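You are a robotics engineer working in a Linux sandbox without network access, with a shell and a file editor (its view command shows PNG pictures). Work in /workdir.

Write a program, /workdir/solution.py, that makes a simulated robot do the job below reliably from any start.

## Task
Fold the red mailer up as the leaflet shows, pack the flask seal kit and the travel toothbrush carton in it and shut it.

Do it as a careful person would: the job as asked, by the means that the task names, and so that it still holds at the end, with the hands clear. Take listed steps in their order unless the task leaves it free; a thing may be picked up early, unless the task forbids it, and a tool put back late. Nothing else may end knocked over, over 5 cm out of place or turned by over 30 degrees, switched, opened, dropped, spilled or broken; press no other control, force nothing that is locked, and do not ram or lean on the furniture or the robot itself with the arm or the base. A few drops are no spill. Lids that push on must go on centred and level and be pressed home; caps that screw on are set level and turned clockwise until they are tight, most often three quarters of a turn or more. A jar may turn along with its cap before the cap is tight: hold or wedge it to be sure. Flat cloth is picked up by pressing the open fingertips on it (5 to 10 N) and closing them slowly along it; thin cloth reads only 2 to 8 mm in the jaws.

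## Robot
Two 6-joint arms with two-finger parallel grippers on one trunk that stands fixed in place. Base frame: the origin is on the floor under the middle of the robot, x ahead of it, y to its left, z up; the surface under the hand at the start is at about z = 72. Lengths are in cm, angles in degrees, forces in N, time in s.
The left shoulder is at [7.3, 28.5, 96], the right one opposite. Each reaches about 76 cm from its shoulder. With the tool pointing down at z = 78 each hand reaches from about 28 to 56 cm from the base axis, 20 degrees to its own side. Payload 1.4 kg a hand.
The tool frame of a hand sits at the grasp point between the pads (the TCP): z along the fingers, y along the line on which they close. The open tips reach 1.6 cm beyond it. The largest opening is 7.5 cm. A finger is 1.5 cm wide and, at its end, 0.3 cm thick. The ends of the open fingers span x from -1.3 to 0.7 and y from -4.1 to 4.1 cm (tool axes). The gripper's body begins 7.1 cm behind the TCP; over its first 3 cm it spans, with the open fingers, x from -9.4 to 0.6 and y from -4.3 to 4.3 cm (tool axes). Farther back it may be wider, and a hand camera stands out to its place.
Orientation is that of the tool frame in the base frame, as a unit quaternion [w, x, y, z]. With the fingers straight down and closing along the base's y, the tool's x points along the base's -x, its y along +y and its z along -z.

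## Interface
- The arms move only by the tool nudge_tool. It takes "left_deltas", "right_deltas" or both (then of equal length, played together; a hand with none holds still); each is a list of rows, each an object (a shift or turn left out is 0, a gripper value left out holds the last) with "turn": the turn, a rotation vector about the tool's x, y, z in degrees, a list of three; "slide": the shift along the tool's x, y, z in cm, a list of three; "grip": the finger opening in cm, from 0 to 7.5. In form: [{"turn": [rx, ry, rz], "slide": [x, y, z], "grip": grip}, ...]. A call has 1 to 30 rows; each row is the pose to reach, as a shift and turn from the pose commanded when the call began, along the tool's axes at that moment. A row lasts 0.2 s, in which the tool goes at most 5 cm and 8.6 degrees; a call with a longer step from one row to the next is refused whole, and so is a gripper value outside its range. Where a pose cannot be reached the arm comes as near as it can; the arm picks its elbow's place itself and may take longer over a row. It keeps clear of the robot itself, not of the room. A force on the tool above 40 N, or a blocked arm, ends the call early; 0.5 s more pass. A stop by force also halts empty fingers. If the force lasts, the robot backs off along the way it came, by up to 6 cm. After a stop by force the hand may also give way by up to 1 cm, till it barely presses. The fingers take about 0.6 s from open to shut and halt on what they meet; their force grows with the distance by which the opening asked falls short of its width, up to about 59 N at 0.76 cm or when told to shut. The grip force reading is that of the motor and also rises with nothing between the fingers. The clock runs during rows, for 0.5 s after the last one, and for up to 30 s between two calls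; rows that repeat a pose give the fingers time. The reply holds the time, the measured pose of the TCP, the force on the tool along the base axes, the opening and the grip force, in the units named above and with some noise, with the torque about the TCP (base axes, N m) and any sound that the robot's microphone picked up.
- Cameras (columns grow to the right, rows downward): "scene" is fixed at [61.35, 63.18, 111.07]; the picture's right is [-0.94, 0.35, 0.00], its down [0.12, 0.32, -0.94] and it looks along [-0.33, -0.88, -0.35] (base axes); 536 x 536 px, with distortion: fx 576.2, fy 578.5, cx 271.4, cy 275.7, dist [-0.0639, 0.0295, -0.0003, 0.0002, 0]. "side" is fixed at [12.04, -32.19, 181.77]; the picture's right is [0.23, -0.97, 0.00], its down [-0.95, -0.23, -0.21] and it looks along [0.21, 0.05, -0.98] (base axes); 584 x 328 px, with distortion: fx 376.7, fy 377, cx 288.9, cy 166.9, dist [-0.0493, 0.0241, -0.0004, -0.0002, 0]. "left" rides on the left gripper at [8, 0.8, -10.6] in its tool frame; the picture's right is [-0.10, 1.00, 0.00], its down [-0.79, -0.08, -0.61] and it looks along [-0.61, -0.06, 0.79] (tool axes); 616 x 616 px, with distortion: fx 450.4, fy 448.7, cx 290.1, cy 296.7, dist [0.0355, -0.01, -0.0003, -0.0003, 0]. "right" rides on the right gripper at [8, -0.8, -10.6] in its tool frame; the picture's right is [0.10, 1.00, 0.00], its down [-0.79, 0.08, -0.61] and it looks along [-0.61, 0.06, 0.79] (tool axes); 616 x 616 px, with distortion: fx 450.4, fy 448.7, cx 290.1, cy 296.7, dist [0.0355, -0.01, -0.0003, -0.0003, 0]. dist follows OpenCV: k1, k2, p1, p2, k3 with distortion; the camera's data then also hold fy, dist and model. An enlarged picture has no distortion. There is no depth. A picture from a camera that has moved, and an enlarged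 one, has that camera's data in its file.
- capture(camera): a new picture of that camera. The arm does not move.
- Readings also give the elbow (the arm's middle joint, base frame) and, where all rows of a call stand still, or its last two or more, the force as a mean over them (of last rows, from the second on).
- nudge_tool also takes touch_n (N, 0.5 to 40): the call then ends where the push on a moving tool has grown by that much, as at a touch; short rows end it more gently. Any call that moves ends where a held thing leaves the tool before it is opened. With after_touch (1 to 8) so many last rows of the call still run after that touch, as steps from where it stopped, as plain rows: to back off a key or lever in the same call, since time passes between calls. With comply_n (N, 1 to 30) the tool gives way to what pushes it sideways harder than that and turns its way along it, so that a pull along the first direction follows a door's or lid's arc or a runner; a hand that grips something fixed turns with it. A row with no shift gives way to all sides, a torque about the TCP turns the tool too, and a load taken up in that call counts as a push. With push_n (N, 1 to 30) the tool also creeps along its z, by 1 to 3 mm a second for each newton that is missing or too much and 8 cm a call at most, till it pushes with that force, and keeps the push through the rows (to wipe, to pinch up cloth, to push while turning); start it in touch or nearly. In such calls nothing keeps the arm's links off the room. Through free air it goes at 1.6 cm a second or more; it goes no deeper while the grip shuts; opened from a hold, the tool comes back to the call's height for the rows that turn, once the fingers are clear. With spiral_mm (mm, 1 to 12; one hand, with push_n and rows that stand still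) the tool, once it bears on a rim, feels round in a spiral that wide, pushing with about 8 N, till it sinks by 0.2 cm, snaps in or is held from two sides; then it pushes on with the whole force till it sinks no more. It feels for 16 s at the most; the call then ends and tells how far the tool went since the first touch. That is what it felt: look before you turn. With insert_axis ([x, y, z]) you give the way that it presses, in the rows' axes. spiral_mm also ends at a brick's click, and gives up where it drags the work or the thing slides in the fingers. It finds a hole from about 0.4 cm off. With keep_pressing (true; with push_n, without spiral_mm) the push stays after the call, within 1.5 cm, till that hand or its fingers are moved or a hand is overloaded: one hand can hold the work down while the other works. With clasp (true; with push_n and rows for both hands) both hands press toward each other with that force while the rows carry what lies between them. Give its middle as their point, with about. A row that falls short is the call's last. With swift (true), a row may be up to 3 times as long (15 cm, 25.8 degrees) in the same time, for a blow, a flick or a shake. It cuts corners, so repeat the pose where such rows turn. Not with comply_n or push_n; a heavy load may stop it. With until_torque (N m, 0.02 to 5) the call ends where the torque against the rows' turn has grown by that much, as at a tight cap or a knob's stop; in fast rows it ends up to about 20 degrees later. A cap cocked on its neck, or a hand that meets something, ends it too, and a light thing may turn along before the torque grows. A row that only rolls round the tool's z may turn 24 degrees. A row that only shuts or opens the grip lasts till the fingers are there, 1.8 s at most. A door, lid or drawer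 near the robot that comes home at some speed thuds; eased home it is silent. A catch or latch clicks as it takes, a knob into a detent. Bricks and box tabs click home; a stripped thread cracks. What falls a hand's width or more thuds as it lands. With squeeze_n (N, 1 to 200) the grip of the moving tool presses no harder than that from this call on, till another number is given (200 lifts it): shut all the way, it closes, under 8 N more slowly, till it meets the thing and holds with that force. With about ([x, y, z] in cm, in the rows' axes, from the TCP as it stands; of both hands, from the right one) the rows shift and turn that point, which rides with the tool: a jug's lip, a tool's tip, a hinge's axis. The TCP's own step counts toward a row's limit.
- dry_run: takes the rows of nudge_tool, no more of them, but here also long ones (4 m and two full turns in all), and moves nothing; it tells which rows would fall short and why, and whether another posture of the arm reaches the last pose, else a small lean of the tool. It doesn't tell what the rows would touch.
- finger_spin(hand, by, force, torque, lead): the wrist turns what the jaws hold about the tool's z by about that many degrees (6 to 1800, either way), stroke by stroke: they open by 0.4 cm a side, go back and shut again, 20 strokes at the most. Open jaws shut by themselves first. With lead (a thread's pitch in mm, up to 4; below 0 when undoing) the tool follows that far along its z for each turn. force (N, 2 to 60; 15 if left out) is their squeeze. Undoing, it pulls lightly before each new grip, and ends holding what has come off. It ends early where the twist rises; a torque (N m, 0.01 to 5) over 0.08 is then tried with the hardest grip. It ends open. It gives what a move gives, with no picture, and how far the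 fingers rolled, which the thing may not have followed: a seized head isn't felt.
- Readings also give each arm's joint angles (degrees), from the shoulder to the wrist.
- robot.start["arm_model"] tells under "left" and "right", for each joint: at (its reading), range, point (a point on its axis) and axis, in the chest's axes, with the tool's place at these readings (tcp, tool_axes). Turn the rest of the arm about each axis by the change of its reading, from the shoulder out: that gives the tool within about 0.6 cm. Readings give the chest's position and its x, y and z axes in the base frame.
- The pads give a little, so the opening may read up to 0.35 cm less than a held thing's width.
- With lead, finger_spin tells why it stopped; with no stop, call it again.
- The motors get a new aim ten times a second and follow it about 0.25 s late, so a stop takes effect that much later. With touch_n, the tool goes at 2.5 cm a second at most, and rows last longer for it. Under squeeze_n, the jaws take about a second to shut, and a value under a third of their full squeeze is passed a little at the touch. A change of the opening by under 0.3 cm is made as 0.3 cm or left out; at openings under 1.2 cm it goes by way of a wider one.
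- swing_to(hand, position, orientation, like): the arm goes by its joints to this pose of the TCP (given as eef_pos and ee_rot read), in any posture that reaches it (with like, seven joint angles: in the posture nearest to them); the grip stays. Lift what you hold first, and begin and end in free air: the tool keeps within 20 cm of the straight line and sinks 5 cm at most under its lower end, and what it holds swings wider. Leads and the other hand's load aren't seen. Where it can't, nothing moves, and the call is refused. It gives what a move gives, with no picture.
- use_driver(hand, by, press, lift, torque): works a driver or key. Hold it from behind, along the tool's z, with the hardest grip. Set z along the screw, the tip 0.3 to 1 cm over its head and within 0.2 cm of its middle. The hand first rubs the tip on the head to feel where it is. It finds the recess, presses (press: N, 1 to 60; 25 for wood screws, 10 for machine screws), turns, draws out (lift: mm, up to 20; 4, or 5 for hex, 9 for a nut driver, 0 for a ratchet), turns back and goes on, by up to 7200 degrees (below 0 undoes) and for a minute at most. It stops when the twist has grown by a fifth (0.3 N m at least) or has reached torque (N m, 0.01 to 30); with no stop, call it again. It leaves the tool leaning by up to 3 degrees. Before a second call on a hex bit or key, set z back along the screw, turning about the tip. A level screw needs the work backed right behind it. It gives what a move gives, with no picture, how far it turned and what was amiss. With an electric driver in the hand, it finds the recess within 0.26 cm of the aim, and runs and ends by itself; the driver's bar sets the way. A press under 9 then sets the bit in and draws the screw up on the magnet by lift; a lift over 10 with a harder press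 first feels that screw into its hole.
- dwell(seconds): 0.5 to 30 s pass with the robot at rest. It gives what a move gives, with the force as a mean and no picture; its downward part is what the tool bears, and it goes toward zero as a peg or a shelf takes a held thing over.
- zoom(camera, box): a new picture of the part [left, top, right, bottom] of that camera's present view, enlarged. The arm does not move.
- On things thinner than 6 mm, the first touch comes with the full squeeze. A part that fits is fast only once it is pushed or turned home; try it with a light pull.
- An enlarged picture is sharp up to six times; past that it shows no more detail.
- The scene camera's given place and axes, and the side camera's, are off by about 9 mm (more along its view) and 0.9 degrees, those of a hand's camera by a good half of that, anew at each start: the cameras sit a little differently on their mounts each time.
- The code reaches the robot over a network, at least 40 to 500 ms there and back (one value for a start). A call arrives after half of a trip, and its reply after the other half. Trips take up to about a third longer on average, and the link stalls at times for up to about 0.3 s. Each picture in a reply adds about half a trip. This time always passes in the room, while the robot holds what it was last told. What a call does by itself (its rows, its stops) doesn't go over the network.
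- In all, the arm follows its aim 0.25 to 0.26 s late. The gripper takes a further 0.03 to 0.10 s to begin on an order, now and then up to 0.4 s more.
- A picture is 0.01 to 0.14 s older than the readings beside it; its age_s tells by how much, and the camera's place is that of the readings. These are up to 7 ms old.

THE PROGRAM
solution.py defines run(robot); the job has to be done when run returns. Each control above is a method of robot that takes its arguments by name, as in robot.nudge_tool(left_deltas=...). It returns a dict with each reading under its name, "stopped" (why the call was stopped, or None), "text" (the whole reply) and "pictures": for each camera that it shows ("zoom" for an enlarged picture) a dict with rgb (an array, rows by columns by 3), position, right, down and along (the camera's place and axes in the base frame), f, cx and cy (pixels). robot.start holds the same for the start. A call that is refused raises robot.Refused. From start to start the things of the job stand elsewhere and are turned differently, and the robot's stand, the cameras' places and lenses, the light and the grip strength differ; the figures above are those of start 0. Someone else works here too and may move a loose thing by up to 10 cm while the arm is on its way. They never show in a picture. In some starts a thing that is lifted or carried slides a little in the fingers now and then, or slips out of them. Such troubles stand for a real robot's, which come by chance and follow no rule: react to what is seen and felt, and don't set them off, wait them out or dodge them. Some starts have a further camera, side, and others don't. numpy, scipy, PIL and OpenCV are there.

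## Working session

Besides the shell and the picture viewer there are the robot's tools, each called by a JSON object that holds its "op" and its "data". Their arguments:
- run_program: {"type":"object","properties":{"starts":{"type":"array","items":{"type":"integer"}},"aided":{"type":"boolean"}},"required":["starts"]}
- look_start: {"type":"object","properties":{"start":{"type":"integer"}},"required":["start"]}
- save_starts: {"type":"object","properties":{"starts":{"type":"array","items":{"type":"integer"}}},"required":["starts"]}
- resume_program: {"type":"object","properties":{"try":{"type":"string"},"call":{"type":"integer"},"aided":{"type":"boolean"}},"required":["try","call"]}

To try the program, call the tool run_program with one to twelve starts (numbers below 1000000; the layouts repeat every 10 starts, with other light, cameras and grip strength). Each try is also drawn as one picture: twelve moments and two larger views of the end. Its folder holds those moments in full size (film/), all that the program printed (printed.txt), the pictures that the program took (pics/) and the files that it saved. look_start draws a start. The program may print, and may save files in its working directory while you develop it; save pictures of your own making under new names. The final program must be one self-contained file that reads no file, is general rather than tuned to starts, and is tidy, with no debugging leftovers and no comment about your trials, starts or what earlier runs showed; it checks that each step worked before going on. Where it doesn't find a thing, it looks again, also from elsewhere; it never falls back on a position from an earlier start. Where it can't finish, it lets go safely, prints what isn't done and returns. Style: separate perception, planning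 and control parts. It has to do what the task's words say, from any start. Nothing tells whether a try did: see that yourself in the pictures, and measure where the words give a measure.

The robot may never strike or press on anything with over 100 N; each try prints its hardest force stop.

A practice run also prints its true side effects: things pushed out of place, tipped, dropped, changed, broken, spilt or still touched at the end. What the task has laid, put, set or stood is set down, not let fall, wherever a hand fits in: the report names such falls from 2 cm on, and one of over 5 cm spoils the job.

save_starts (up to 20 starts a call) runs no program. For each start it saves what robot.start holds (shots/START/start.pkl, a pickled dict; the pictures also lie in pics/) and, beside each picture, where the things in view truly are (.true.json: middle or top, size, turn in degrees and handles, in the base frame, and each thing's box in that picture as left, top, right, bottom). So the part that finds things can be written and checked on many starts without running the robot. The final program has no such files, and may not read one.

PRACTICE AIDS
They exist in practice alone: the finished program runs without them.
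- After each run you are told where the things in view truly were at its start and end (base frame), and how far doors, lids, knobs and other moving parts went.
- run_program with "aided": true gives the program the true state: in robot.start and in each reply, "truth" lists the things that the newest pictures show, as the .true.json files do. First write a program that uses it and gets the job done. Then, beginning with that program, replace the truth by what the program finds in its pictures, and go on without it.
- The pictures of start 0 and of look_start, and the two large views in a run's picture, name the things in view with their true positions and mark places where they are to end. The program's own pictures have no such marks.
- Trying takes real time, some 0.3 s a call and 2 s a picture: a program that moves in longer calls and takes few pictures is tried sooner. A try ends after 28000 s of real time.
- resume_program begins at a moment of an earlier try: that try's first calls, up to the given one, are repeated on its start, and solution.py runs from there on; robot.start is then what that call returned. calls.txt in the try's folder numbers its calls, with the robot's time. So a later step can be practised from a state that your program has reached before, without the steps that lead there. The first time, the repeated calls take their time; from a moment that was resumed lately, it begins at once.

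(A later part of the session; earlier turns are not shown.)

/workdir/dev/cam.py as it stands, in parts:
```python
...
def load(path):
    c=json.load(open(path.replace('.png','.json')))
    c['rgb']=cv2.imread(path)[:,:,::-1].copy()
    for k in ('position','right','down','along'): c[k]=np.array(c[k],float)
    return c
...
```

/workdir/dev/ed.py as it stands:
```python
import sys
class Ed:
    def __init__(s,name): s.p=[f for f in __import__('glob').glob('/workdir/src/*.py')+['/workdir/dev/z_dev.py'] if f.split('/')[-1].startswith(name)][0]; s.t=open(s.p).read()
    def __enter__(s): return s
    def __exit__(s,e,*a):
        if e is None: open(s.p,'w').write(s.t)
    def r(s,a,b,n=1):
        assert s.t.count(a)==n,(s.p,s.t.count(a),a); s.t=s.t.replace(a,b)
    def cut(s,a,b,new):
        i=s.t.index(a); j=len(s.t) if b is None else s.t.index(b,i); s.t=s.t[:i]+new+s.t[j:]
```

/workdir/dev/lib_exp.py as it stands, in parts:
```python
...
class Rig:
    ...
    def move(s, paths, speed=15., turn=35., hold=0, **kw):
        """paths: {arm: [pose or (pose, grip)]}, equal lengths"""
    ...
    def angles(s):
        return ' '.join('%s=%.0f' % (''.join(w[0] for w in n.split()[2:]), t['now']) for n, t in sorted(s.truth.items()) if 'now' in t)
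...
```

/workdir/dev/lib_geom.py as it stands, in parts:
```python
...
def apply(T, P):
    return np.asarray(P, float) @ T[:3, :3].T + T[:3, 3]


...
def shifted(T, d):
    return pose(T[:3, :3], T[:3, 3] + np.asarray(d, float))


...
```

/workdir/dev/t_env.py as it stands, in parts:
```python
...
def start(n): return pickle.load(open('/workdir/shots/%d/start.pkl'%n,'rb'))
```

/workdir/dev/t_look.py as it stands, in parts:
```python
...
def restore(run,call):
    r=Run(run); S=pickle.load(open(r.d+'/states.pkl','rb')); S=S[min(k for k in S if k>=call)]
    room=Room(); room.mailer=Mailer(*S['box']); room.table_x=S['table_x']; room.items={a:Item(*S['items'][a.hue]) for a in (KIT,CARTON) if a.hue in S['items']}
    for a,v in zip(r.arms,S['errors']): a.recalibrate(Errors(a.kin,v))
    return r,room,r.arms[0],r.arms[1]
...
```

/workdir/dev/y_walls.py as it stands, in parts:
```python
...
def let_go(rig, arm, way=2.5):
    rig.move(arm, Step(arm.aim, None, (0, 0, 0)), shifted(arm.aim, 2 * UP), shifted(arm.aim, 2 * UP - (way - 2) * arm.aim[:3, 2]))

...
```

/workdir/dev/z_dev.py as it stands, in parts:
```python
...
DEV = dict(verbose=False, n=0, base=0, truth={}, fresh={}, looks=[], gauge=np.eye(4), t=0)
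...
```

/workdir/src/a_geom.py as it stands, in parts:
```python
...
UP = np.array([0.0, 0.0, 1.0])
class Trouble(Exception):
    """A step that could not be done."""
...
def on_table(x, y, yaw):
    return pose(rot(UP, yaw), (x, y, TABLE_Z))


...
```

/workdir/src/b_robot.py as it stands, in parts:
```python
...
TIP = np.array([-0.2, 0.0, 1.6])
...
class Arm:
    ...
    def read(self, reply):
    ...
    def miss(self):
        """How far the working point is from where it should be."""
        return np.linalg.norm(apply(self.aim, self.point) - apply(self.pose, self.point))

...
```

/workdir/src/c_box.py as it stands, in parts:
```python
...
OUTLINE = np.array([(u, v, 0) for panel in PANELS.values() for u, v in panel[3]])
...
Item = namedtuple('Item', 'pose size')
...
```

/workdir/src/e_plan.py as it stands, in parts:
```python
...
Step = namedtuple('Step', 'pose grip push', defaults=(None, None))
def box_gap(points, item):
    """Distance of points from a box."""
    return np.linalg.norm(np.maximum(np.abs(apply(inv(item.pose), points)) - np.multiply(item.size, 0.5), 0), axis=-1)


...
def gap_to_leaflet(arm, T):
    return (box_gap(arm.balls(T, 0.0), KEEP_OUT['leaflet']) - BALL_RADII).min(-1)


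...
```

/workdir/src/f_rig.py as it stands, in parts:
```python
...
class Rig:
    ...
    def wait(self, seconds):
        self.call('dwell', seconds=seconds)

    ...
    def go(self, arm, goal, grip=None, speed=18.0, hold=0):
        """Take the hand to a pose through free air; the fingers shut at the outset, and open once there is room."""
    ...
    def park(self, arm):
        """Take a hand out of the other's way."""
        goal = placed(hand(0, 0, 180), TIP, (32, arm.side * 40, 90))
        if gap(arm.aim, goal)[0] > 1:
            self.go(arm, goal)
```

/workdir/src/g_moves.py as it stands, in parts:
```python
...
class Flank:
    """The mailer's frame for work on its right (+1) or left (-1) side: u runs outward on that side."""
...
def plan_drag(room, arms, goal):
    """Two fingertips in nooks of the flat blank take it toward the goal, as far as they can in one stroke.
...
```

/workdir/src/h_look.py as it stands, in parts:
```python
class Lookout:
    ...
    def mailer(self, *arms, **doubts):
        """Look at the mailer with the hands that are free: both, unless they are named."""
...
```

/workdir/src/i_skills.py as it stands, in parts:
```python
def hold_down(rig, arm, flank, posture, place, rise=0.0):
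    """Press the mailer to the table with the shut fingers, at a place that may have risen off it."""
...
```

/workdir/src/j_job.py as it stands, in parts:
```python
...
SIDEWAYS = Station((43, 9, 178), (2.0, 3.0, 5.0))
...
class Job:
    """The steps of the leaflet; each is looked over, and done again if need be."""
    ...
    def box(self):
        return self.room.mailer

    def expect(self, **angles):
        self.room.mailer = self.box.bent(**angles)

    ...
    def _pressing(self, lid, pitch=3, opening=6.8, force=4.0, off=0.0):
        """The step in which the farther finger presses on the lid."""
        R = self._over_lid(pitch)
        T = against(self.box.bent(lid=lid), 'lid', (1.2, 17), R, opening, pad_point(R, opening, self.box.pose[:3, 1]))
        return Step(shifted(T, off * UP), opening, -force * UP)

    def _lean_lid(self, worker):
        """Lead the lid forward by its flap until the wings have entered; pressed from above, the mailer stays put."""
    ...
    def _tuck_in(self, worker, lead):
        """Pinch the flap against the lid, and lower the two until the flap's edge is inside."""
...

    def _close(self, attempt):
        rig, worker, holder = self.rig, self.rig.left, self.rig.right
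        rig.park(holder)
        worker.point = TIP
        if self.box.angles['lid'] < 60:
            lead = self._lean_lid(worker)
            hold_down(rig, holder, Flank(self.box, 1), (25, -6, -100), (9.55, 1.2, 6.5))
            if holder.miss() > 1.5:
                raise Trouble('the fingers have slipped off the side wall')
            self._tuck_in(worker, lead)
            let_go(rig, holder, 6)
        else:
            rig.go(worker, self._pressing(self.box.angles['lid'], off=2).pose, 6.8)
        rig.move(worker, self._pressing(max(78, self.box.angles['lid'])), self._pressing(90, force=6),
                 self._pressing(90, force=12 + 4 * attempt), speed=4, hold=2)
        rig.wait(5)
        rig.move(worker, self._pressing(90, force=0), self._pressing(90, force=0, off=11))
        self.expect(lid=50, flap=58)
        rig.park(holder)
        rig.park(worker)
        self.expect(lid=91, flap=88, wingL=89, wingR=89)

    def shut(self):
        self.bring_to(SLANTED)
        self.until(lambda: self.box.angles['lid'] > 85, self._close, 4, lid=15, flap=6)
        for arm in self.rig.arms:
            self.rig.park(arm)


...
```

{"op": "resume_program", "data": {"try": "094_start32", "call": 596, "aided": true}}

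```text
start 32: the program ran to its end; ended at 1708 s after 67 calls; force stops 0; side effects: none; picture: runs/096_start32/film.png
truly, at the start (base frame, cm): red mailer middle [45.7, -7.1, 72.1], turned -82.0 degrees; flask seal kit middle [49.7, 29.4, 72.9], turned -55.0 degrees; red mailer inside top [46.1, -7.1, 72.3], turned -82.0 degrees; travel toothbrush carton middle [35.4, -37.1, 72.9], turned -119.0 degrees; red mailer right front ear middle [39.2, -19.8, 72.1], turned to -0.0 degrees (shut 90.0, open 0.0); red mailer right outer wall middle [47.4, -20.0, 72.1], turned to -0.0 degrees (shut 90.0, open 0.0); red mailer front wall middle [37.5, -8.2, 72.1], turned to 0.0 degrees (shut 90.0, open 0.0); red mailer right wall top middle [47.9, -23.5, 72.1], turned to -0.0 degrees (shut 90.0, open 0.0); red mailer right inner wall middle [48.3, -26.8, 72.1], turned to -0.0 degrees (shut 90.0, open 0.0); red mailer left front ear middle [36.1, 3.5, 72.1], turned to -0.0 degrees (shut 90.0, open 0.0); red mailer left inner wall middle [43.1, 12.6, 72.1], turned to -0.0 degrees (shut 90.0, open 0.0); red mailer left wall top middle [43.6, 9.2, 72.1], turned to -0.0 degrees (shut 90.0, open 0.0); red mailer right back ear middle [55.3, -17.7, 72.1], turned to 0.0 degrees (shut 90.0, open 0.0); red mailer left outer wall middle [44.0, 5.8, 72.1], turned to -0.0 degrees (shut 90.0, open 0.0); red mailer back wall middle [54.0, -6.0, 72.1], turned to -0.0 degrees (shut 90.0, open 0.0); red mailer left back ear middle [52.3, 5.6, 72.1], turned to 0.0 degrees (shut 90.0, open 0.0)
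truly, at the end (base frame, cm): red mailer middle [39.3, 0.7, 72.1], turned -58.0 degrees; flask seal kit middle [39.3, 0.8, 73.2], turned 32.0 degrees; red mailer inside top [39.6, 0.9, 72.3], turned -58.0 degrees; travel toothbrush carton middle [38.6, 0.5, 75.0], turned -58.0 degrees; red mailer left wall top middle [34.2, 8.8, 78.5], turned to 85.1 degrees (shut 90.0, open 0.0); red mailer left outer wall middle [34.1, 9.0, 75.3], turned to 89.6 degrees (shut 90.0, open 0.0); red mailer left inner wall middle [34.4, 8.4, 75.4], turned to 94.2 degrees (shut 90.0, open 0.0); red mailer left lid wing middle [34.8, 8.2, 75.9], turned to 89.1 degrees (shut 90.0, open 0.0); red mailer right wall top middle [44.3, -7.4, 78.5], turned to 85.2 degrees (shut 90.0, open 0.0); red mailer right outer wall middle [44.5, -7.7, 75.3], turned to 89.6 degrees (shut 90.0, open 0.0); red mailer right inner wall middle [44.1, -7.1, 75.4], turned to 94.1 degrees (shut 90.0, open 0.0); red mailer right lid wing middle [44.0, -6.7, 75.9], turned to 89.1 degrees (shut 90.0, open 0.0); red mailer front wall middle [34.8, -2.1, 75.3], turned to 89.2 degrees (shut 90.0, open 0.0); red mailer tuck flap middle [35.1, -1.9, 75.2], turned to 88.1 degrees (shut 90.0, open 0.0); red mailer back wall middle [43.6, 3.4, 75.3], turned to 91.2 degrees (shut 90.0, open 0.0); red mailer lid middle [39.3, 0.7, 78.2], turned to 91.4 degrees (shut 90.0, open 0.0)
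truly, parts that move: red mailer right front ear turns from 90 (shut) to 0 (open) degrees: -0 at the start, -0 to 90 on the way, 89.4 at the end; red mailer right outer wall turns from 90 (shut) to 0 (open) degrees: -0 at the start, -0 to 90.4 on the way, 89.6 at the end; red mailer front wall turns from 90 (shut) to 0 (open) degrees: 0 at the start, 0 to 89.7 on the way, 89.2 at the end; red mailer right wall top turns from 90 (shut) to 0 (open) degrees: -0 at the start, -0 to 85.2 on the way, 85.2 at the end; red mailer right inner wall turns from 90 (shut) to 0 (open) degrees: -0 at the start, -0 to 94.1 on the way, 94.1 at the end; red mailer left front ear turns from 90 (shut) to 0 (open) degrees: -0 at the start, -0 to -0 on the way, -0 at the end; red mailer left inner wall turns from 90 (shut) to 0 (open) degrees: -0 at the start, -0 to 94.2 on the way, 94.2 at the end; red mailer left wall top turns from 90 (shut) to 0 (open) degrees: -0 at the start, -0 to 85.1 on the way, 85.1 at the end
```

```bash
cd /workdir; dev/sp 096 80 | cut -c1-190
```

```text
resumed 094_start32 596 1608.0
== _close  0 call 596 t 0
602 l at 1.1 7.3 18.0 aim 1.2 7.4 18.1 F 0 0 1 o 3.84
603 l at 1.2 7.4 18.1 aim 1.2 7.5 18.2 F -3 -1 0 o 3.84
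604 l at 1.2 5.5 16.9 aim 1.2 5.3 16.9 F -5 -4 3 o 3.84 | (0.0 -0.0 -1)  back=90 beR=90 flap=86 front=90 iL=94 iR=94 lid=-4 oR=90 tL=85 tR=85 wL=89 wR=84
606 l at 1.2 2.8 16.1 aim 1.2 3.1 16.1 F 2 1 4 o 3.84 | (0.0 -0.0 -1)  flap=88 lid=10
608 l at 1.1 3.0 16.0 aim 1.2 3.3 16.2 F 0 -1 3 o 3.84 | (0.0 -0.0 -1)  
610 l at 1.2 1.4 15.4 aim 1.2 1.4 15.2 F 1 2 3 o 3.84 | (0.0 -0.0 -1)  lid=19
612 l at 1.2 1.2 15.2 aim 1.3 1.2 15.0 F 1 2 3 o 3.84 | (0.0 -0.0 -1)  
614 l at 1.2 -0.6 13.8 aim 1.3 -0.4 13.7 F -1 0 2 o 3.8 | (0.0 -0.0 -1)  flap=91 feR=89 lid=28 wR=86
616 l at 1.3 -1.5 12.9 aim 1.3 -1.4 12.5 F 0 0 3 o 3.82 | (0.0 -0.0 -1)  flap=89 lid=37 wR=88
619 r at 9.4 1.0 7.1 aim 9.5 1.2 7.2 F 0 0 2 o 0.0
620 r at 9.6 1.3 7.2 aim 9.7 1.3 7.3 F -1 -2 0 o 0.0
621 r at 9.8 1.0 6.3 aim 9.7 1.3 6.7 F 0 0 21 o 0.0 | (0.0 -0.0 -1)  
623 l at 1.3 -1.5 12.3 aim 1.2 -1.8 12.1 F -2 -1 3 o 5.28 | (0.0 -0.0 -1)  flap=80 lid=40
625 l at 1.3 -1.7 12.3 aim 1.2 -2.0 12.2 F 2 1 3 o 5.28 | (0.0 -0.0 -1)  
627 l at 1.2 -1.9 11.7 aim 1.1 -2.3 11.7 F 2 2 2 o 7.39 | (0.0 -0.0 -1)  flap=78
629 l at 1.1 -1.5 10.9 aim 1.1 -2.0 10.9 F 2 0 2 o 6.21 | (0.0 -0.0 0)  flap=96 lid=44
631 l at 1.1 -1.5 10.4 aim 1.2 -1.6 10.6 F -5 -2 2 o 5.34 | (-0.0 -0.1 0)  flap=105 lid=47
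633 l at 1.1 -1.4 10.6 aim 1.3 -1.4 10.7 F -2 -3 2 o 5.34 | (-0.0 -0.1 0)  
635 l at 1.2 -1.2 10.4 aim 1.3 -0.7 10.5 F 0 -1 2 o 4.35 | (-0.0 -0.1 0)  flap=118
637 l at 1.2 -0.9 10.3 aim 1.3 -0.3 10.5 F -2 -4 3 o 4.35 | (-0.0 -0.1 0)  flap=122
639 l at 1.2 -1.4 8.9 aim 1.4 -0.9 9.2 F -1 -2 5 o 4.37 | (-0.0 -0.1 0)  flap=124 lid=57
641 l at 1.2 -1.8 7.7 aim 1.4 -1.4 8.0 F 0 -2 5 o 4.71 | (-0.0 -0.1 0)  flap=121 lid=66
643 l at 1.2 -2.0 8.1 aim 1.3 -1.8 8.0 F 0 0 3 o 4.9 | (-0.0 -0.1 0)  flap=116 lid=64
645 l at 1.2 -2.2 8.0 aim 1.3 -2.4 8.0 F 0 0 3 o 5.6 | (-0.0 -0.1 0)  flap=105 lid=67
647 l at 1.3 -2.3 8.0 aim 1.3 -2.6 7.9 F 1 1 4 o 5.6 | (-0.0 -0.1 0)  
649 r at 11.9 0.7 13.9 aim 12.2 0.7 14.1 F -1 -3 -2 o 0.0 | (-0.0 -0.1 0)  
651 l at 1.2 -3.0 6.3 aim 1.2 -3.6 6.8 F 2 1 12 o 6.8 | (0.0 -0.0 0)  flap=88 lid=92
654 l at 1.1 -3.4 18.0 aim 1.2 -3.6 17.8 F 0 -1 -2 o 6.8 | (0.0 -0.0 0)  
#661  box 40.0 0.6 -58 err(-0.0 -0.1 0)  lid=88/91 flap=88/88
DONE call 663 t 1708.3
```

```bash
cd /workdir && grep -l "NOT still" runs/0*/log.txt | tr '\n' ' '; echo; grep -h -B3 -A3 "NOT still" runs/08[0-9]*/log.txt runs/09*/log.txt | cut -c1-160 | head -40; echo; grep -h "^== " runs/085_*/log.txt runs/094_*/log.txt | awk '{n=$2; for(i=1;i<=NF;i++) if($i=="call") a=$(i-1); c[n" "a]++} END{for(k in c) print k, c[k]}' | sort | tr '\n' ';'
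```

```text
runs/081_start0/log.txt runs/081_start3/log.txt runs/083_start15/log.txt runs/084_start10/log.txt runs/084_start12/log.txt runs/084_start14/log.txt runs/084_start15/log.txt runs/084_start17/log.txt runs/085_start26/log.txt runs/085_start29/log.txt 
blank [(22, 1.5), (22, 1.5), (22, 1.5)] 34.71 -12.87 -63.33 true [34.9, -13.3, 72.1] -64.0
#57 green [46.16, 14.77] err [0.37, -0.39] 0 [7.5, 5.2, 1.8]
   NOT still there 60
#65 green [41.07, 15.29] err [0.49, -0.21] 1 [7.5, 5.2, 1.8]
#81 purple [29.73, -38.85] err [0.01, -0.22] 1 [12.5, 3.2, 1.8]
#102  box 34.6 -12.8 -63 err(-0.1 -0.1 0)  
--
#423  box 40.7 0.3 -91 err(-0.1 -0.0 -0)  tR=92/84 iR=88/96 tL=92/85 iL=87/94
== _put_in ['purple', (0, 180)] 0 call 423 t 1180.1
#425 purple [42.04, -42.29] err [-0.31, -0.37] -0 [12.5, 3.2, 1.8]
   NOT still there 430
#435  box 40.6 0.3 -91 err(-0.0 -0.1 -0)  tR=92/84 iR=88/96 tL=92/85 iL=87/94
== _put_in ['purple', (0, 180)] 1 call 435 t 1202.6
#439 purple [47.15, -35.34] err [-0.04, -0.06] -0 [12.5, 3.2, 1.8]
--
blank [(20, 1.5), (22, 1.6), (22, 1.6)] 36.69 -3.77 -121.01 true [37.6, -3.2, 72.1] -121.0
#57 green [38.55, 17.07] err [0.46, -0.26] 0 [7.5, 5.2, 1.8]
== _put_aside ['green'] 0 call 57 t 159.6
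   NOT still there 60
TROUBLE the flask seal kit has been moved logged:2257 _put_aside:1769 _carry:1755
#67  box 36.7 -3.7 -121 err(-0.0 -0.0 -0)   
#72 green [40.98, 23.47] err [0.59, -0.17] -1 [7.5, 5.2, 1.8]
--
#416  box 40.7 -0.2 -91 err(-0.1 0.0 0)  front=88/89 back=90/89 oR=90/90 iR=87/93 
== _put_in ['green', (90, -90)] 0 call 416 t 1121.8
#418 green [41.8, 42.11] err [0.06, -0.07] 0 [7.5, 5.2, 1.8]
   NOT still there 422
TROUBLE the flask seal kit has been moved logged:2274 _put_in:2060 _carry:1771
#429  box 40.8 -0.2 -91 err(-0.0 0.1 0)   
== _put_in ['green', (90, -90)] 1 call 429 t 1152.6
#431 green [41.99, 42.21] err [0.25, 0.04] 0 [7.5, 5.2, 1.8]
   NOT still there 436
TROUBLE the flask seal kit has been moved logged:2274 _put_in:2060 _carry:1771
#443  box 40.8 -0.2 -91 err(-0.0 0.1 0)   
== _put_in ['green', (90, -90)] 2 call 443 t 1178.6
--
#463  box 41.1 -0.7 -93 err(-0.0 -0.1 1)  front=88/89 back=90/89 oR=90/90 iR=87/95 
== _put_in ['green', (90, -90)] 0 call 463 t 1308.5
#465 green [41.92, 42.16] err [-0.53, 0.3] 1 [7.5, 5.2, 1.8]
   NOT still there 470

_bend_flap 0 19;_close 0 19;_close 1 8;_close 2 7;_close 3 7;_drag 0 19;_drag 1 12;_drag 2 1;_fold_ear 0 76;_fold_ear 1 1;_fold_wing 0 38;_loosen 0 19;_put_aside 0 36;_put_aside 1 1;_put_in 0 38;_put_in 1 3;_raise_back 0 19;_raise_front 0 19;_roll_side 0 38;_roll_side 1 9;_turn 0 40;
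```

```bash
cd /workdir && for n in 32 35; do grep -B3 -A2 "sprung open" runs/094_start$n/log.txt | cut -c1-170; done; python3 - <<'E'
import re,glob
for d in sorted(glob.glob('/workdir/runs/094_start*')+glob.glob('/workdir/runs/085_start*')):
    t=open(d+'/verbose.txt').read()
    for m in re.finditer(r'== _roll_side \[(-?1)\] 0 (.*?)(?=\n== )',t,re.S):
        s=m[2]; side='l' if m[1]=='-1' else 'r'
        L=re.findall(r'\s+(\d+) %s at \[(.*?)\] aim \[(.*?)\] F \[(.*?)\] o (.*)'%side,s)
        i=next((k for k,l in enumerate(L) if abs(abs(eval(l[2])[0])-9.65)<0.06 and eval(l[2])[2]==2.0),None)
        if i is None: print(d[-11:],side,'?'); continue
        print(d[-11:-8]+d[-2:],side,'FAIL' if 'sprung' in s else 'ok  ',' | '.join('%.1f %.1f %.1f o%.1f'%(abs(eval(l[1])[0]),*eval(l[1])[1:],float(l[4])) for l in L[i-1:i+4]),'n',len([l for l in L[i:] if eval(l[2])[2]==2.2 and eval(l[3])[2]>9]))
E
```

```text
#315 _roll_side box 41.1 -1.0 -92 err(0.0 0.0 1)  oL=20/21 
stopped stopped in row 3 (left hand): the held thing left the tool; the commanded pose is now the measured one
#350 _roll_side box 41.0 -0.6 -92 err(-0.0 -0.1 1)  beR=84/88 
TROUBLE the side wall has sprung open logged:2340 _roll_side:2079
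#360  box 41.1 -0.7 -92 err(0.1 -0.1 1)  front=87/87 back=86/85 beL=89/83 oL=52/52 iL=57/66 
== _roll_side [-1] 1 call 360 t 992.3
== _roll_side [1] 0 call 343 t 1037.0
#361 _roll_side box 40.4 0.8 -90 err(0.0 0.1 -0)   
#389 _roll_side box 40.4 0.4 -91 err(0.1 0.1 -1)   
TROUBLE the side wall has sprung open logged:2340 _roll_side:2079
#398  box 40.3 0.5 -91 err(0.0 0.0 -1)  front=88/89 oR=52/52 iR=59/66 feL=86/89 
== _roll_side [1] 1 call 398 t 1193.8
08520 l ok   8.9 -2.2 5.1 o7.2 | 9.2 -2.5 1.7 o3.6 | 9.8 -2.5 3.0 o1.4 | 9.8 -2.5 3.0 o1.4 | 10.0 -2.6 3.0 o0.9 n 2
08520 r ok   9.2 -2.0 5.2 o7.2 | 9.1 -2.4 1.6 o3.6 | 9.5 -2.5 2.9 o1.5 | 9.5 -2.5 2.9 o1.5 | 9.7 -2.5 2.9 o0.9 n 2
08521 l ok   9.1 -2.2 5.0 o7.2 | 9.1 -2.5 1.7 o3.6 | 9.7 -2.6 2.6 o1.4 | 9.7 -2.6 2.6 o1.4 | 9.8 -2.6 2.7 o0.9 n 2
08521 r ok   9.0 -2.1 5.0 o7.2 | 8.9 -2.4 1.6 o3.6 | 9.6 -2.5 2.7 o1.4 | 9.6 -2.5 2.7 o1.4 | 9.8 -2.5 2.7 o0.9 n 1
08522 l FAIL 9.1 -2.1 5.2 o7.2 | 9.2 -2.5 1.6 o3.6 | 9.7 -2.6 2.6 o1.4 | 9.7 -2.6 2.6 o1.4 | 9.8 -2.6 2.7 o0.9 n 3
08522 r FAIL 9.0 -2.2 5.3 o7.2 | 9.0 -2.5 1.7 o3.6 | 9.7 -2.7 2.6 o1.4 | 9.7 -2.7 2.6 o1.4 | 9.8 -2.7 2.6 o0.9 n 3
08523 l ok   9.0 -2.1 5.2 o7.2 | 9.2 -2.5 1.7 o3.6 | 9.5 -2.6 2.4 o1.5 | 9.7 -2.6 2.4 o0.9 | 9.9 -3.1 1.5 o0.9 n 2
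08523 r ok   9.1 -2.1 5.2 o7.3 | 9.1 -2.4 1.8 o3.6 | 9.5 -2.4 2.7 o1.5 | 9.5 -2.4 2.7 o1.5 | 9.7 -2.4 2.8 o0.9 n 1
08524 l ok   8.9 -2.1 5.1 o7.2 | 9.2 -2.5 1.7 o3.6 | 9.5 -2.5 2.7 o1.5 | 9.7 -2.5 2.8 o0.8 | 10.1 -3.0 2.2 o0.8 n 2
08524 r ok   9.0 -2.2 5.1 o7.2 | 9.2 -2.5 1.7 o3.6 | 9.6 -2.4 2.6 o1.6 | 9.8 -2.4 2.9 o0.9 | 10.1 -3.2 1.7 o0.9 n 1
08525 l ok   8.9 -2.2 5.1 o7.2 | 9.0 -2.4 1.8 o3.6 | 9.4 -2.7 2.3 o1.6 | 9.6 -2.2 3.2 o0.9 | 9.9 -2.9 2.1 o0.9 n 2
08525 r FAIL 9.0 -2.1 5.2 o7.2 | 9.2 -2.5 1.7 o3.5 | 9.6 -2.5 2.9 o1.5 | 9.6 -2.5 2.9 o1.5 | 9.7 -2.5 3.0 o0.9 n 3
08526 l ok   8.9 -2.2 5.1 o7.2 | 9.0 -2.4 1.9 o3.6 | 9.4 -2.6 2.4 o1.5 | 9.7 -2.5 2.4 o0.9 | 9.8 -3.2 1.5 o0.9 n 2
08526 r FAIL 9.0 -2.1 5.3 o7.2 | 9.1 -2.5 1.8 o3.6 | 9.5 -2.4 3.1 o1.3 | 9.5 -2.4 3.1 o1.3 | 9.7 -2.4 3.1 o0.9 n 3
08527 l ok   8.9 -2.2 5.2 o7.2 | 9.2 -2.4 1.8 o3.6 | 9.7 -2.6 2.6 o1.4 | 9.7 -2.6 2.6 o1.4 | 9.9 -2.6 2.6 o0.8 n 2
085_start27 r ?
08528 l ok   8.9 -2.2 5.1 o7.2 | 9.1 -2.5 1.7 o3.6 | 9.4 -2.5 2.5 o1.5 | 9.6 -2.6 2.6 o0.9 | 9.6 -3.2 1.7 o0.9 n 2
08528 r FAIL 9.0 -2.1 5.3 o7.3 | 9.0 -2.4 1.8 o3.6 | 9.4 -2.7 2.2 o1.5 | 9.7 -2.7 2.4 o0.9 | 10.1 -3.2 1.7 o0.9 n 3
08529 l FAIL 8.9 -2.2 4.9 o7.2 | 9.0 -2.5 1.7 o3.6 | 9.4 -2.7 2.3 o1.5 | 9.7 -2.7 2.4 o0.9 | 9.8 -3.3 1.6 o0.9 n 3
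08529 r ok   9.0 -2.1 4.9 o7.2 | 9.2 -2.4 1.7 o3.6 | 9.6 -2.5 2.6 o1.5 | 9.8 -2.5 2.6 o0.9 | 9.8 -3.4 1.5 o0.9 n 1
09430 l ok   9.1 -2.2 5.3 o7.2 | 9.1 -2.5 1.8 o3.6 | 9.6 -2.6 2.5 o1.3 | 9.6 -2.6 2.5 o1.3 | 9.7 -2.6 2.6 o0.9 n 1
09430 r ok   9.1 -2.2 4.9 o7.2 | 9.1 -2.3 1.9 o3.6 | 9.6 -2.5 2.4 o1.5 | 9.8 -2.5 2.5 o0.9 | 10.2 -3.0 1.1 o0.9 n 1
09431 l ok   8.9 -2.3 5.2 o7.2 | 9.0 -2.6 1.7 o3.6 | 9.5 -2.2 3.3 o1.5 | 9.5 -2.2 3.3 o1.5 | 9.6 -2.2 3.3 o0.9 n 3
09431 r ok   9.0 -2.2 4.9 o7.2 | 8.9 -2.4 1.8 o3.6 | 9.6 -2.6 2.5 o1.4 | 9.6 -2.6 2.5 o1.4 | 9.8 -2.5 2.6 o0.9 n 2
09432 l FAIL 9.1 -2.0 5.1 o7.2 | 9.2 -2.5 1.5 o3.6 | 9.6 -2.7 2.7 o1.5 | 9.6 -2.7 2.7 o1.5 | 9.8 -2.6 2.7 o0.9 n 3
09432 r ok   9.1 -2.1 5.2 o7.2 | 9.2 -2.4 1.7 o3.6 | 9.6 -2.4 2.8 o1.4 | 9.6 -2.4 2.8 o1.4 | 9.7 -2.4 2.8 o0.9 n 4
09434 l ok   9.1 -1.9 5.1 o7.2 | 9.0 -2.3 1.8 o3.6 | 9.4 -2.4 3.1 o1.3 | 9.4 -2.4 3.1 o1.3 | 9.5 -2.4 3.1 o0.9 n 2
09434 r ok   9.2 -2.3 4.8 o7.2 | 9.0 -2.4 1.7 o3.6 | 9.5 -2.4 2.9 o1.5 | 9.5 -2.4 2.9 o1.5 | 9.6 -2.4 2.9 o0.9 n 3
09435 l ok   9.0 -2.2 5.0 o7.2 | 9.1 -2.5 1.7 o3.6 | 9.6 -2.6 2.8 o1.5 | 9.6 -2.6 2.8 o1.5 | 9.8 -2.6 2.8 o0.9 n 2
09435 r FAIL 9.1 -2.1 5.1 o7.2 | 9.2 -2.4 1.7 o3.6 | 9.5 -2.6 2.3 o1.5 | 9.8 -2.6 2.4 o0.9 | 10.0 -3.2 1.5 o0.9 n 3
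09436 l ok   8.9 -2.2 5.1 o7.2 | 9.1 -2.5 1.7 o3.6 | 9.7 -2.5 2.8 o1.4 | 9.7 -2.5 2.8 o1.4 | 9.8 -2.6 2.9 o0.9 n 2
09436 r ok   9.0 -2.1 5.1 o7.2 | 9.1 -2.4 1.7 o3.6 | 9.7 -2.6 2.6 o1.4 | 9.7 -2.6 2.6 o1.4 | 9.8 -2.6 2.6 o0.9 n 1
09437 l ok   9.0 -2.1 5.1 o7.2 | 9.0 -2.3 1.9 o3.6 | 9.5 -2.6 2.7 o1.4 | 9.5 -2.6 2.7 o1.4 | 9.7 -2.6 2.6 o0.9 n 1
09437 r ok   9.2 -2.2 5.0 o7.2 | 9.0 -2.2 1.8 o3.6 | 9.6 -2.4 2.8 o1.5 | 9.6 -2.4 2.8 o1.5 | 9.8 -2.5 2.9 o0.9 n 1
09438 l ok   8.9 -2.3 5.2 o7.2 | 9.1 -2.4 1.6 o3.6 | 9.5 -2.0 3.4 o1.6 | 9.5 -2.0 3.4 o1.6 | 9.7 -2.0 3.4 o0.9 n 1
09438 r ok   9.0 -2.1 5.1 o7.2 | 9.0 -2.3 1.8 o3.6 | 9.5 -2.5 2.6 o1.4 | 9.5 -2.5 2.6 o1.4 | 9.6 -2.5 2.7 o0.9 n 1
09439 l ok   9.2 -2.1 5.0 o7.2 | 9.1 -2.2 1.7 o3.6 | 9.5 -2.4 2.6 o1.4 | 9.5 -2.4 2.6 o1.4 | 9.6 -2.5 2.7 o0.9 n 1
09439 r ok   9.1 -2.2 5.0 o7.2 | 9.0 -2.4 1.7 o3.6 | 9.5 -2.2 3.4 o1.6 | 9.5 -2.2 3.4 o1.6 | 9.7 -2.1 3.4 o0.8 n 3
```

```bash
cd /workdir && python3 - <<'E'
exec(open('dev/ed.py').read())
with Ed('j_') as e:
    e.cut('''    def _close(self, attempt):''','''    def shut(self):''','''    def _close(self, attempt):
        """The lid is pressed home only with its flap inside: once pressed, it stays too low for another tuck."""
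        rig, worker, holder = self.rig, self.rig.left, self.rig.right
        rig.park(holder)
        worker.point = TIP
        if self.box.angles['lid'] < 60:
            lead = self._lean_lid(worker)
            hold_down(rig, holder, Flank(self.box, 1), (25, -6, -100), (9.55, 1.2, 6.5))
            if holder.miss() > 1.5:
                raise Trouble('the fingers have slipped off the side wall')
            self._tuck_in(worker, lead)
            let_go(rig, holder, 6)
            with suppress(Trouble):
                self.eyes.mailer(holder, lid=5, flap=12)
        else:
            rig.go(worker, self._pressing(self.box.angles['lid'], off=2).pose, 6.8)
        if self.box.angles['lid'] + self.box.angles['flap'] > 160:
            rig.move(worker, self._pressing(max(78, self.box.angles['lid'])), self._pressing(90, force=6),
                     self._pressing(90, force=12 + 4 * attempt), speed=4, hold=2)
            rig.wait(5)
        rig.move(worker, Step(worker.aim, None, (0, 0, 0)), shifted(worker.aim, 11 * UP))
        self.expect(lid=50, flap=58)
        rig.park(holder)
        rig.park(worker)
        self.expect(lid=91, flap=88, wingL=89, wingR=89)

''')
E
cat > dev/force_tuck.txt <<'E'
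RESUME=[('094_start32',596,7),('094_start36',537,7)]; LAST=9; VERBOSE=('_close',); SPY='scene'; ACTIONS=3
_tuck = Job._tuck_in; _TUCK = TUCK
def bad_tuck(s, worker, lead):
    global TUCK
    TUCK = _TUCK if DEV.get('forced') else ((44, 80, 3, 1.5), (56, 84, 3, 1), (66, 88, 3, 1)); DEV['forced'] = True
    _tuck(s, worker, lead)
Job._tuck_in = bad_tuck
E
dev/mk "$(cat dev/force_tuck.txt)"
```

```text
(no output)
```

{"op": "resume_program", "data": {"try": "094_start32", "call": 596, "aided": true}}

```text
start 32: the program ran to its end; ended at 1805 s after 135 calls; force stops 0; side effects: none; picture: runs/097_start32/film.png
truly, at the start (base frame, cm): red mailer middle [45.7, -7.1, 72.1], turned -82.0 degrees; flask seal kit middle [49.7, 29.4, 72.9], turned -55.0 degrees; red mailer inside top [46.1, -7.1, 72.3], turned -82.0 degrees; travel toothbrush carton middle [35.4, -37.1, 72.9], turned -119.0 degrees; red mailer right front ear middle [39.2, -19.8, 72.1], turned to -0.0 degrees (shut 90.0, open 0.0); red mailer right outer wall middle [47.4, -20.0, 72.1], turned to -0.0 degrees (shut 90.0, open 0.0); red mailer front wall middle [37.5, -8.2, 72.1], turned to 0.0 degrees (shut 90.0, open 0.0); red mailer right wall top middle [47.9, -23.5, 72.1], turned to -0.0 degrees (shut 90.0, open 0.0); red mailer right inner wall middle [48.3, -26.8, 72.1], turned to -0.0 degrees (shut 90.0, open 0.0); red mailer left front ear middle [36.1, 3.5, 72.1], turned to -0.0 degrees (shut 90.0, open 0.0); red mailer left inner wall middle [43.1, 12.6, 72.1], turned to -0.0 degrees (shut 90.0, open 0.0); red mailer left wall top middle [43.6, 9.2, 72.1], turned to -0.0 degrees (shut 90.0, open 0.0); red mailer right back ear middle [55.3, -17.7, 72.1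], turned to 0.0 degrees (shut 90.0, open 0.0); red mailer left outer wall middle [44.0, 5.8, 72.1], turned to -0.0 degrees (shut 90.0, open 0.0); red mailer back wall middle [54.0, -6.0, 72.1], turned to -0.0 degrees (shut 90.0, open 0.0); red mailer left back ear middle [52.3, 5.6, 72.1], turned to 0.0 degrees (shut 90.0, open 0.0)
truly, at the end (base frame, cm): red mailer middle [40.3, 1.5, 72.1], turned -59.0 degrees; flask seal kit middle [40.2, 1.4, 73.2], turned 32.0 degrees; red mailer inside top [40.7, 1.7, 72.3], turned -59.0 degrees; travel toothbrush carton middle [39.5, 1.1, 75.0], turned -58.0 degrees; red mailer left wall top middle [35.4, 9.6, 78.5], turned to 85.0 degrees (shut 90.0, open 0.0); red mailer left outer wall middle [35.2, 9.9, 75.3], turned to 89.6 degrees (shut 90.0, open 0.0); red mailer left inner wall middle [35.6, 9.3, 75.4], turned to 94.3 degrees (shut 90.0, open 0.0); red mailer left lid wing middle [35.9, 9.0, 75.9], turned to 89.1 degrees (shut 90.0, open 0.0); red mailer right wall top middle [45.3, -6.7, 78.5], turned to 86.4 degrees (shut 90.0, open 0.0); red mailer right outer wall middle [45.4, -7.0, 75.3], turned to 89.6 degrees (shut 90.0, open 0.0); red mailer right inner wall middle [45.1, -6.4, 75.4], turned to 92.9 degrees (shut 90.0, open 0.0); red mailer right lid wing middle [45.0, -5.9, 75.9], turned to 89.1 degrees (shut 90.0, open 0.0); red mailer back wall middle [44.7, 4.1, 75.3], turned to 91.2 degrees (shut 90.0, open 0.0); red mailer lid middle [40.4, 1.5, 78.2], turned to 91.5 degrees (shut 90.0, open 0.0); red mailer front wall middle [35.9, -1.2, 75.3], turned to 89.2 degrees (shut 90.0, open 0.0); red mailer tuck flap middle [36.2, -1.1, 75.2], turned to 88.1 degrees (shut 90.0, open 0.0)
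truly, parts that move: red mailer right front ear turns from 90 (shut) to 0 (open) degrees: -0 at the start, -0 to 89.5 on the way, 89.5 at the end; red mailer right outer wall turns from 90 (shut) to 0 (open) degrees: -0 at the start, -0 to 90.4 on the way, 89.6 at the end; red mailer front wall turns from 90 (shut) to 0 (open) degrees: 0 at the start, 0 to 90.8 on the way, 89.2 at the end; red mailer right wall top turns from 90 (shut) to 0 (open) degrees: -0 at the start, -0 to 86.5 on the way, 86.4 at the end; red mailer right inner wall turns from 90 (shut) to 0 (open) degrees: -0 at the start, -0 to 94.1 on the way, 92.9 at the end; red mailer left front ear turns from 90 (shut) to 0 (open) degrees: -0 at the start, -0 to -0 on the way, -0 at the end; red mailer left inner wall turns from 90 (shut) to 0 (open) degrees: -0 at the start, -0 to 94.3 on the way, 94.3 at the end; red mailer left wall top turns from 90 (shut) to 0 (open) degrees: -0 at the start, -0 to 85.1 on the way, 85 at the end
```

```bash
cd /workdir; dev/sp 097 120 | cut -c1-170 | tail -n +16
```

```text
623 r at 9.8 1.1 6.3 aim 9.7 1.3 6.6 F 0 -3 22 o 0.0 | (0.1 0.1 -1)  
625 l at 1.3 -1.7 12.2 aim 1.4 -1.9 12.1 F -2 -1 4 o 5.22 | (0.1 0.1 -1)  flap=76 lid=42
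627 l at 1.3 -1.7 12.2 aim 1.3 -2.0 12.3 F 2 2 3 o 5.24 | (0.1 0.1 -1)  
629 l at 1.3 -1.8 12.2 aim 1.2 -2.1 12.5 F 3 3 2 o 5.24 | (0.1 0.1 -1)  
631 l at 1.2 -2.0 11.9 aim 1.1 -2.3 11.9 F 2 2 3 o 7.33 | (0.1 0.1 -1)  flap=74 lid=39
633 l at 1.1 -1.6 11.0 aim 1.1 -2.1 11.2 F 3 1 1 o 6.65 | (0.1 0.1 -1)  flap=89 lid=42
635 l at 1.1 -2.6 9.7 aim 1.2 -2.9 9.7 F 1 0 2 o 6.37 | (0.1 0.1 -1)  flap=91 lid=53
637 l at 1.1 -2.9 8.1 aim 1.3 -3.2 8.1 F -1 0 4 o 6.17 | (0.1 0.1 -1)  flap=93 lid=65
stopped stopped in row 3 (left hand): the held thing left the tool; the commanded pose is now the measured one
640 r at 9.7 0.9 6.4 aim 9.7 1.3 6.6 F 1 7 21 o 0.0 | (0.0 0.2 -1)  flap=83 lid=72
642 l at 1.4 -3.3 7.3 aim 1.3 -2.3 7.9 F 1 -1 3 o 5.0 | (0.0 0.2 -1)  flap=77 lid=79
643 l at 1.4 -3.3 7.3 aim 1.3 -2.3 7.9 F 1 -1 3 o 5.0 | (0.0 0.2 -1)  
645 l at 1.4 -3.1 7.3 aim 1.2 -1.5 8.3 F 3 -2 1 o 5.0 | (0.0 0.2 -1)  
647 l at 1.4 -2.9 7.4 aim 1.1 -1.1 8.5 F 3 -3 1 o 5.02 | (0.0 0.2 -1)  
649 l at 1.1 -2.5 7.9 aim 1.1 -1.6 8.6 F 0 -1 1 o 5.62 | (0.0 0.2 -1)  lid=76
651 r at 12.1 0.7 13.4 aim 12.2 0.7 14.0 F 3 11 0 o 0.0 | (-0.0 0.5 -1)  flap=75
#655 _close box 40.7 1.2 -59 err(-0.1 0.1 0)  lid=74/76 flap=75/74 wR=84/89
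656 l at 1.1 -2.2 19.2 aim 1.3 -2.3 19.6 F -2 0 -3 o 5.6 | (0.1 0.5 1)  flap=66 lid=47
#664  box 41.1 1.4 -58 err(-0.1 -0.0 0)  lid=46/47 flap=65/66
== _close  1 call 664 t 1695.6
667 l at 1.0 -2.4 12.9 aim 1.2 -2.4 12.9 F 1 1 1 o 3.8
668 l at 1.2 -2.4 12.9 aim 1.4 -2.3 12.9 F -7 -3 -2 o 3.8
670 r at 9.3 1.1 7.2 aim 9.5 1.2 7.2 F 0 1 2 o 0.0
671 r at 9.6 1.3 7.3 aim 9.7 1.3 7.2 F -1 -3 0 o 0.0
672 r at 9.6 1.2 7.1 aim 9.7 1.2 7.1 F -1 -2 0 o 0.0
673 r at 9.6 0.9 6.3 aim 9.7 1.2 6.5 F -1 -1 21 o 0.0 | (0.1 0.0 -0)  beL=90 oL=90
675 l at 0.7 -2.3 11.3 aim 1.2 -2.4 11.8 F -1 -1 1 o 5.21 | (0.1 0.0 -0)  lid=52
677 l at 0.8 -2.5 11.2 aim 1.6 -2.4 12.1 F -2 0 0 o 5.21 | (0.1 0.0 -0)  
679 l at 1.0 -2.5 11.5 aim 1.8 -2.2 12.5 F -3 -1 0 o 5.21 | (0.1 0.0 -0)  
681 l at 1.1 -2.5 11.0 aim 2.0 -2.2 11.9 F -1 0 1 o 7.3 | (0.1 0.0 -0)  lid=50
683 l at 1.1 -1.9 10.7 aim 2.0 -1.7 11.6 F 2 0 0 o 6.31 | (0.1 0.0 -0)  flap=77 lid=54
685 l at 1.1 -1.7 10.3 aim 2.0 -1.2 11.2 F 2 -1 1 o 5.34 | (0.1 0.0 -1)  flap=93 lid=56
687 l at 1.1 -1.6 10.2 aim 2.0 -1.1 11.1 F 1 -3 1 o 5.34 | (0.1 0.0 -1)  flap=95
689 l at 1.1 -1.7 10.0 aim 2.0 -0.5 10.9 F 1 -4 0 o 4.37 | (0.0 0.1 -1)  flap=106 lid=59
691 l at 1.1 -1.5 9.9 aim 1.8 -0.3 10.9 F 2 -4 2 o 4.37 | (0.0 0.1 -1)  back=89 flap=108
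693 l at 1.1 -1.5 9.9 aim 1.7 -0.2 10.8 F 2 -4 2 o 4.37 | (0.0 0.1 -1)  
695 l at 1.1 -2.2 8.1 aim 1.7 -0.8 9.5 F 1 -2 2 o 4.37 | (0.0 0.1 -1)  lid=72
697 l at 1.1 -2.2 8.2 aim 1.6 -0.8 9.6 F 3 -2 1 o 4.37 | (0.0 0.1 -1)  flap=106
699 l at 1.1 -2.3 8.2 aim 1.5 -0.9 9.6 F 4 -2 0 o 4.35 | (0.0 0.1 -1)  
701 l at 1.1 -2.6 7.8 aim 1.4 -1.3 8.4 F -2 -4 8 o 4.65 | (0.0 0.1 -1)  flap=102 lid=76
703 l at 1.1 -2.5 7.8 aim 1.5 -1.1 8.2 F -3 -5 10 o 4.65 | (0.0 0.1 -1)  
705 l at 1.1 -2.5 7.8 aim 1.5 -1.0 8.0 F -3 -6 9 o 4.65 | (0.0 0.1 -1)  
707 l at 1.1 -2.4 7.5 aim 1.4 -1.6 7.9 F 0 -2 3 o 5.0 | (0.0 0.1 -1)  flap=100
709 l at 0.9 -2.3 7.6 aim 1.5 -2.1 8.1 F -1 0 2 o 5.59 | (0.0 0.1 -1)  
711 l at 1.0 -2.5 7.6 aim 1.7 -2.5 8.2 F -1 1 1 o 5.59 | (0.0 0.1 -1)  
713 l at 1.0 -2.7 7.6 aim 1.8 -2.8 8.4 F -3 0 0 o 5.59 | (0.0 0.1 -1)  
715 r at 12.0 0.5 13.6 aim 12.2 0.6 13.9 F -5 -12 -2 o 0.0 | (0.0 0.1 -1)  
#718 _close box 41.2 1.5 -59 err(0.0 0.1 1)  lid=75/77 flap=97/100
719 l at 0.6 -3.3 6.2 aim 1.2 -3.9 6.5 F -2 -2 18 o 6.78 | (-0.0 -0.1 -1)  back=91 flap=88 lid=92
722 l at 1.3 -3.7 17.6 aim 1.2 -3.9 17.5 F -1 -1 -3 o 6.78 | (-0.0 -0.1 -1)  
#729  box 41.1 1.5 -59 err(-0.0 -0.0 1)  lid=90/92 flap=88/88
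DONE call 731 t 1805.1
```

```bash
cd /workdir && python3 - <<'E'
import pickle,glob
for d in sorted(glob.glob('runs/094_start*')+glob.glob('runs/085_start*')):
    try: L=pickle.load(open(d+'/looks.pkl','rb'))
    except Exception: continue
    last={}; out=[]
    for l in L:
        for p in l['pictures']:
            for n,t in p['truth'].items():
                if n.startswith('red mailer') or 'kit' in n[-4:] and 'flask' in n or n=='travel toothbrush carton': continue
                c=(tuple(t.get('centre',())),t.get('yaw'))
                if n in last and last[n]!=c: out.append('%s@%d %s->%s'%(n,p['n'],last[n],c))
                last[n]=c
    print(d[-11:],{k:v[0][:2] for k,v in last.items() if k=='leaflet'},out)
E
```

```text
085_start20 {'leaflet': (66.0, -54.8)} []
085_start21 {} []
085_start22 {} []
085_start23 {} []
085_start24 {} []
085_start25 {} []
085_start26 {'leaflet': (72.7, -43.6)} []
085_start27 {} []
085_start28 {} []
085_start29 {'leaflet': (67.4, -35.8)} []
094_start30 {} []
094_start31 {} []
094_start32 {} []
094_start34 {} []
094_start35 {} []
094_start36 {'leaflet': (72.7, -43.6)} []
094_start37 {} []
094_start38 {} []
094_start39 {'leaflet': (67.4, -35.8)} []
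```

```bash
cd /workdir && python3 - <<'E'
import pickle,glob,json
for d in ('runs/094_start39','runs/085_start29'):
    L=pickle.load(open(d+'/looks.pkl','rb'))
    print(d,[(p['n'],p['camera'],p['truth']['leaflet']['centre']) for l in L for p in l['pictures'] if 'leaflet' in p['truth']])
    print([t for t in pickle.load(open(d+'/start.pkl','rb')).get('truth',[]) if t['name']=='leaflet'])
for n in range(20):
    for f in glob.glob('shots/%d/pics/*.true.json'%n):
        j=json.load(open(f)); j=j if isinstance(j,list) else j.get('things',j)
        for t in j:
            if isinstance(t,dict) and t.get('name')=='leaflet': print(n,t.get('centre'),t.get('yaw'),t.get('size'))
E
grep "^== " runs/094_start39/log.txt | cut -c1-60 | tr '\n' ';'
```

```text
runs/094_start39 [(104, 'left', [67.4, -35.8, 85.3])]
[{'name': 'leaflet', 'centre': [67.4, -35.8, 85.3], 'size': [42.0, 19.3, 26.5], 'yaw': -107.0, 'tilt': 0, 'foot_top_z': [72.0, 98.5]}]
runs/085_start29 [(107, 'left', [67.4, -35.8, 85.3]), (528, 'left', [67.4, -35.8, 85.3])]
[]
== _put_aside ['green'] 0 call 58 t 178.2;== _put_aside ['purple'] 0 call 85 t 239.4;== _drag [] 0 call 108 t 282.4;== _drag [] 1 call 120 t 318.7;== _drag [] 2 call 132 t 356.9;== _loosen [] 0 call 144 t 394.0;== _raise_back [] 0 call 171 t 456.6;== _raise_front [] 0 call 192 t 545.4;== _turn [(41, 0, -90)] 0 call 215 t 631.6;== _fold_ear [1, 'back'] 0 call 232 t 678.7;== _fold_ear [1, 'front'] 0 call 250 t 733.8;== _fold_ear [-1, 'back'] 0 call 269 t 796.6;== _fold_ear [-1, 'front'] 0 call 289 t 867.9;== _roll_side [-1] 0 call 309 t 935.3;== _roll_side [1] 0 call 363 t 1094.1;== _put_in ['green', (90, -90)] 0 call 425 t 1262.4;== _put_in ['purple', (0, 180)] 0 call 452 t 1331.9;== _fold_wing [1] 0 call 479 t 1393.3;== _fold_wing [-1] 0 call 500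 t 1450.9;== _bend_flap [] 0 call 519 t 1508.1;== _turn [(40, 0.5, -59)] 0 call 544 t 1583.6;== _close [] 0 call 559 t 1625.8;
```

```bash
cd /workdir && cat > /tmp/t.py <<'E'
exec(open('/workdir/dev/t_look.py').read())
leaf=Item(on_table(67.4,-35.8,-107),(42,19.3,1))
for call in (108,120,132):
    r,room,L,R=restore('94.39',call)
    way,strokes=plan_drag(room,(L,R),SIDEWAYS.place)
    print(call,np.round([room.mailer.x,room.mailer.y,room.mailer.yaw],1),[round(float(box_gap(apply(b.pose,OUTLINE),leaf).min()),1) for b in way], np.round(gap_to_leaflet(R,strokes[R][1]).min(),1))
E
python3 /tmp/t.py; sed -n '/_drag \[\] 0/,/_loosen/p' runs/094_start39/log.txt | cut -c1-120
```

```text
108 [  47.6   11.8 -145.5] [5.7, 4.2, 2.3, 2.4, 3.7, 5.5, 7.0, 7.0, 7.1, 7.5, 8.3] 8.0
120 [  48.1    9.7 -154.5] [0.9, 0.9, 3.1, 5.6, 7.1, 7.0, 7.5, 8.3] 8.9
132 [  44.7    8.9 -175.7] [5.8, 7.4, 8.3] 6.0
== _drag [] 0 call 108 t 282.4
#120  box 48.1 9.7 -155 err(-0.0 0.3 -0)   
== _drag [] 1 call 120 t 318.7
#132  box 44.7 8.9 -176 err(-0.1 0.2 -0)   
== _drag [] 2 call 132 t 356.9
#144  box 43.1 9.0 176 err(0.0 0.0 -1)   
== _loosen [] 0 call 144 t 394.0
```

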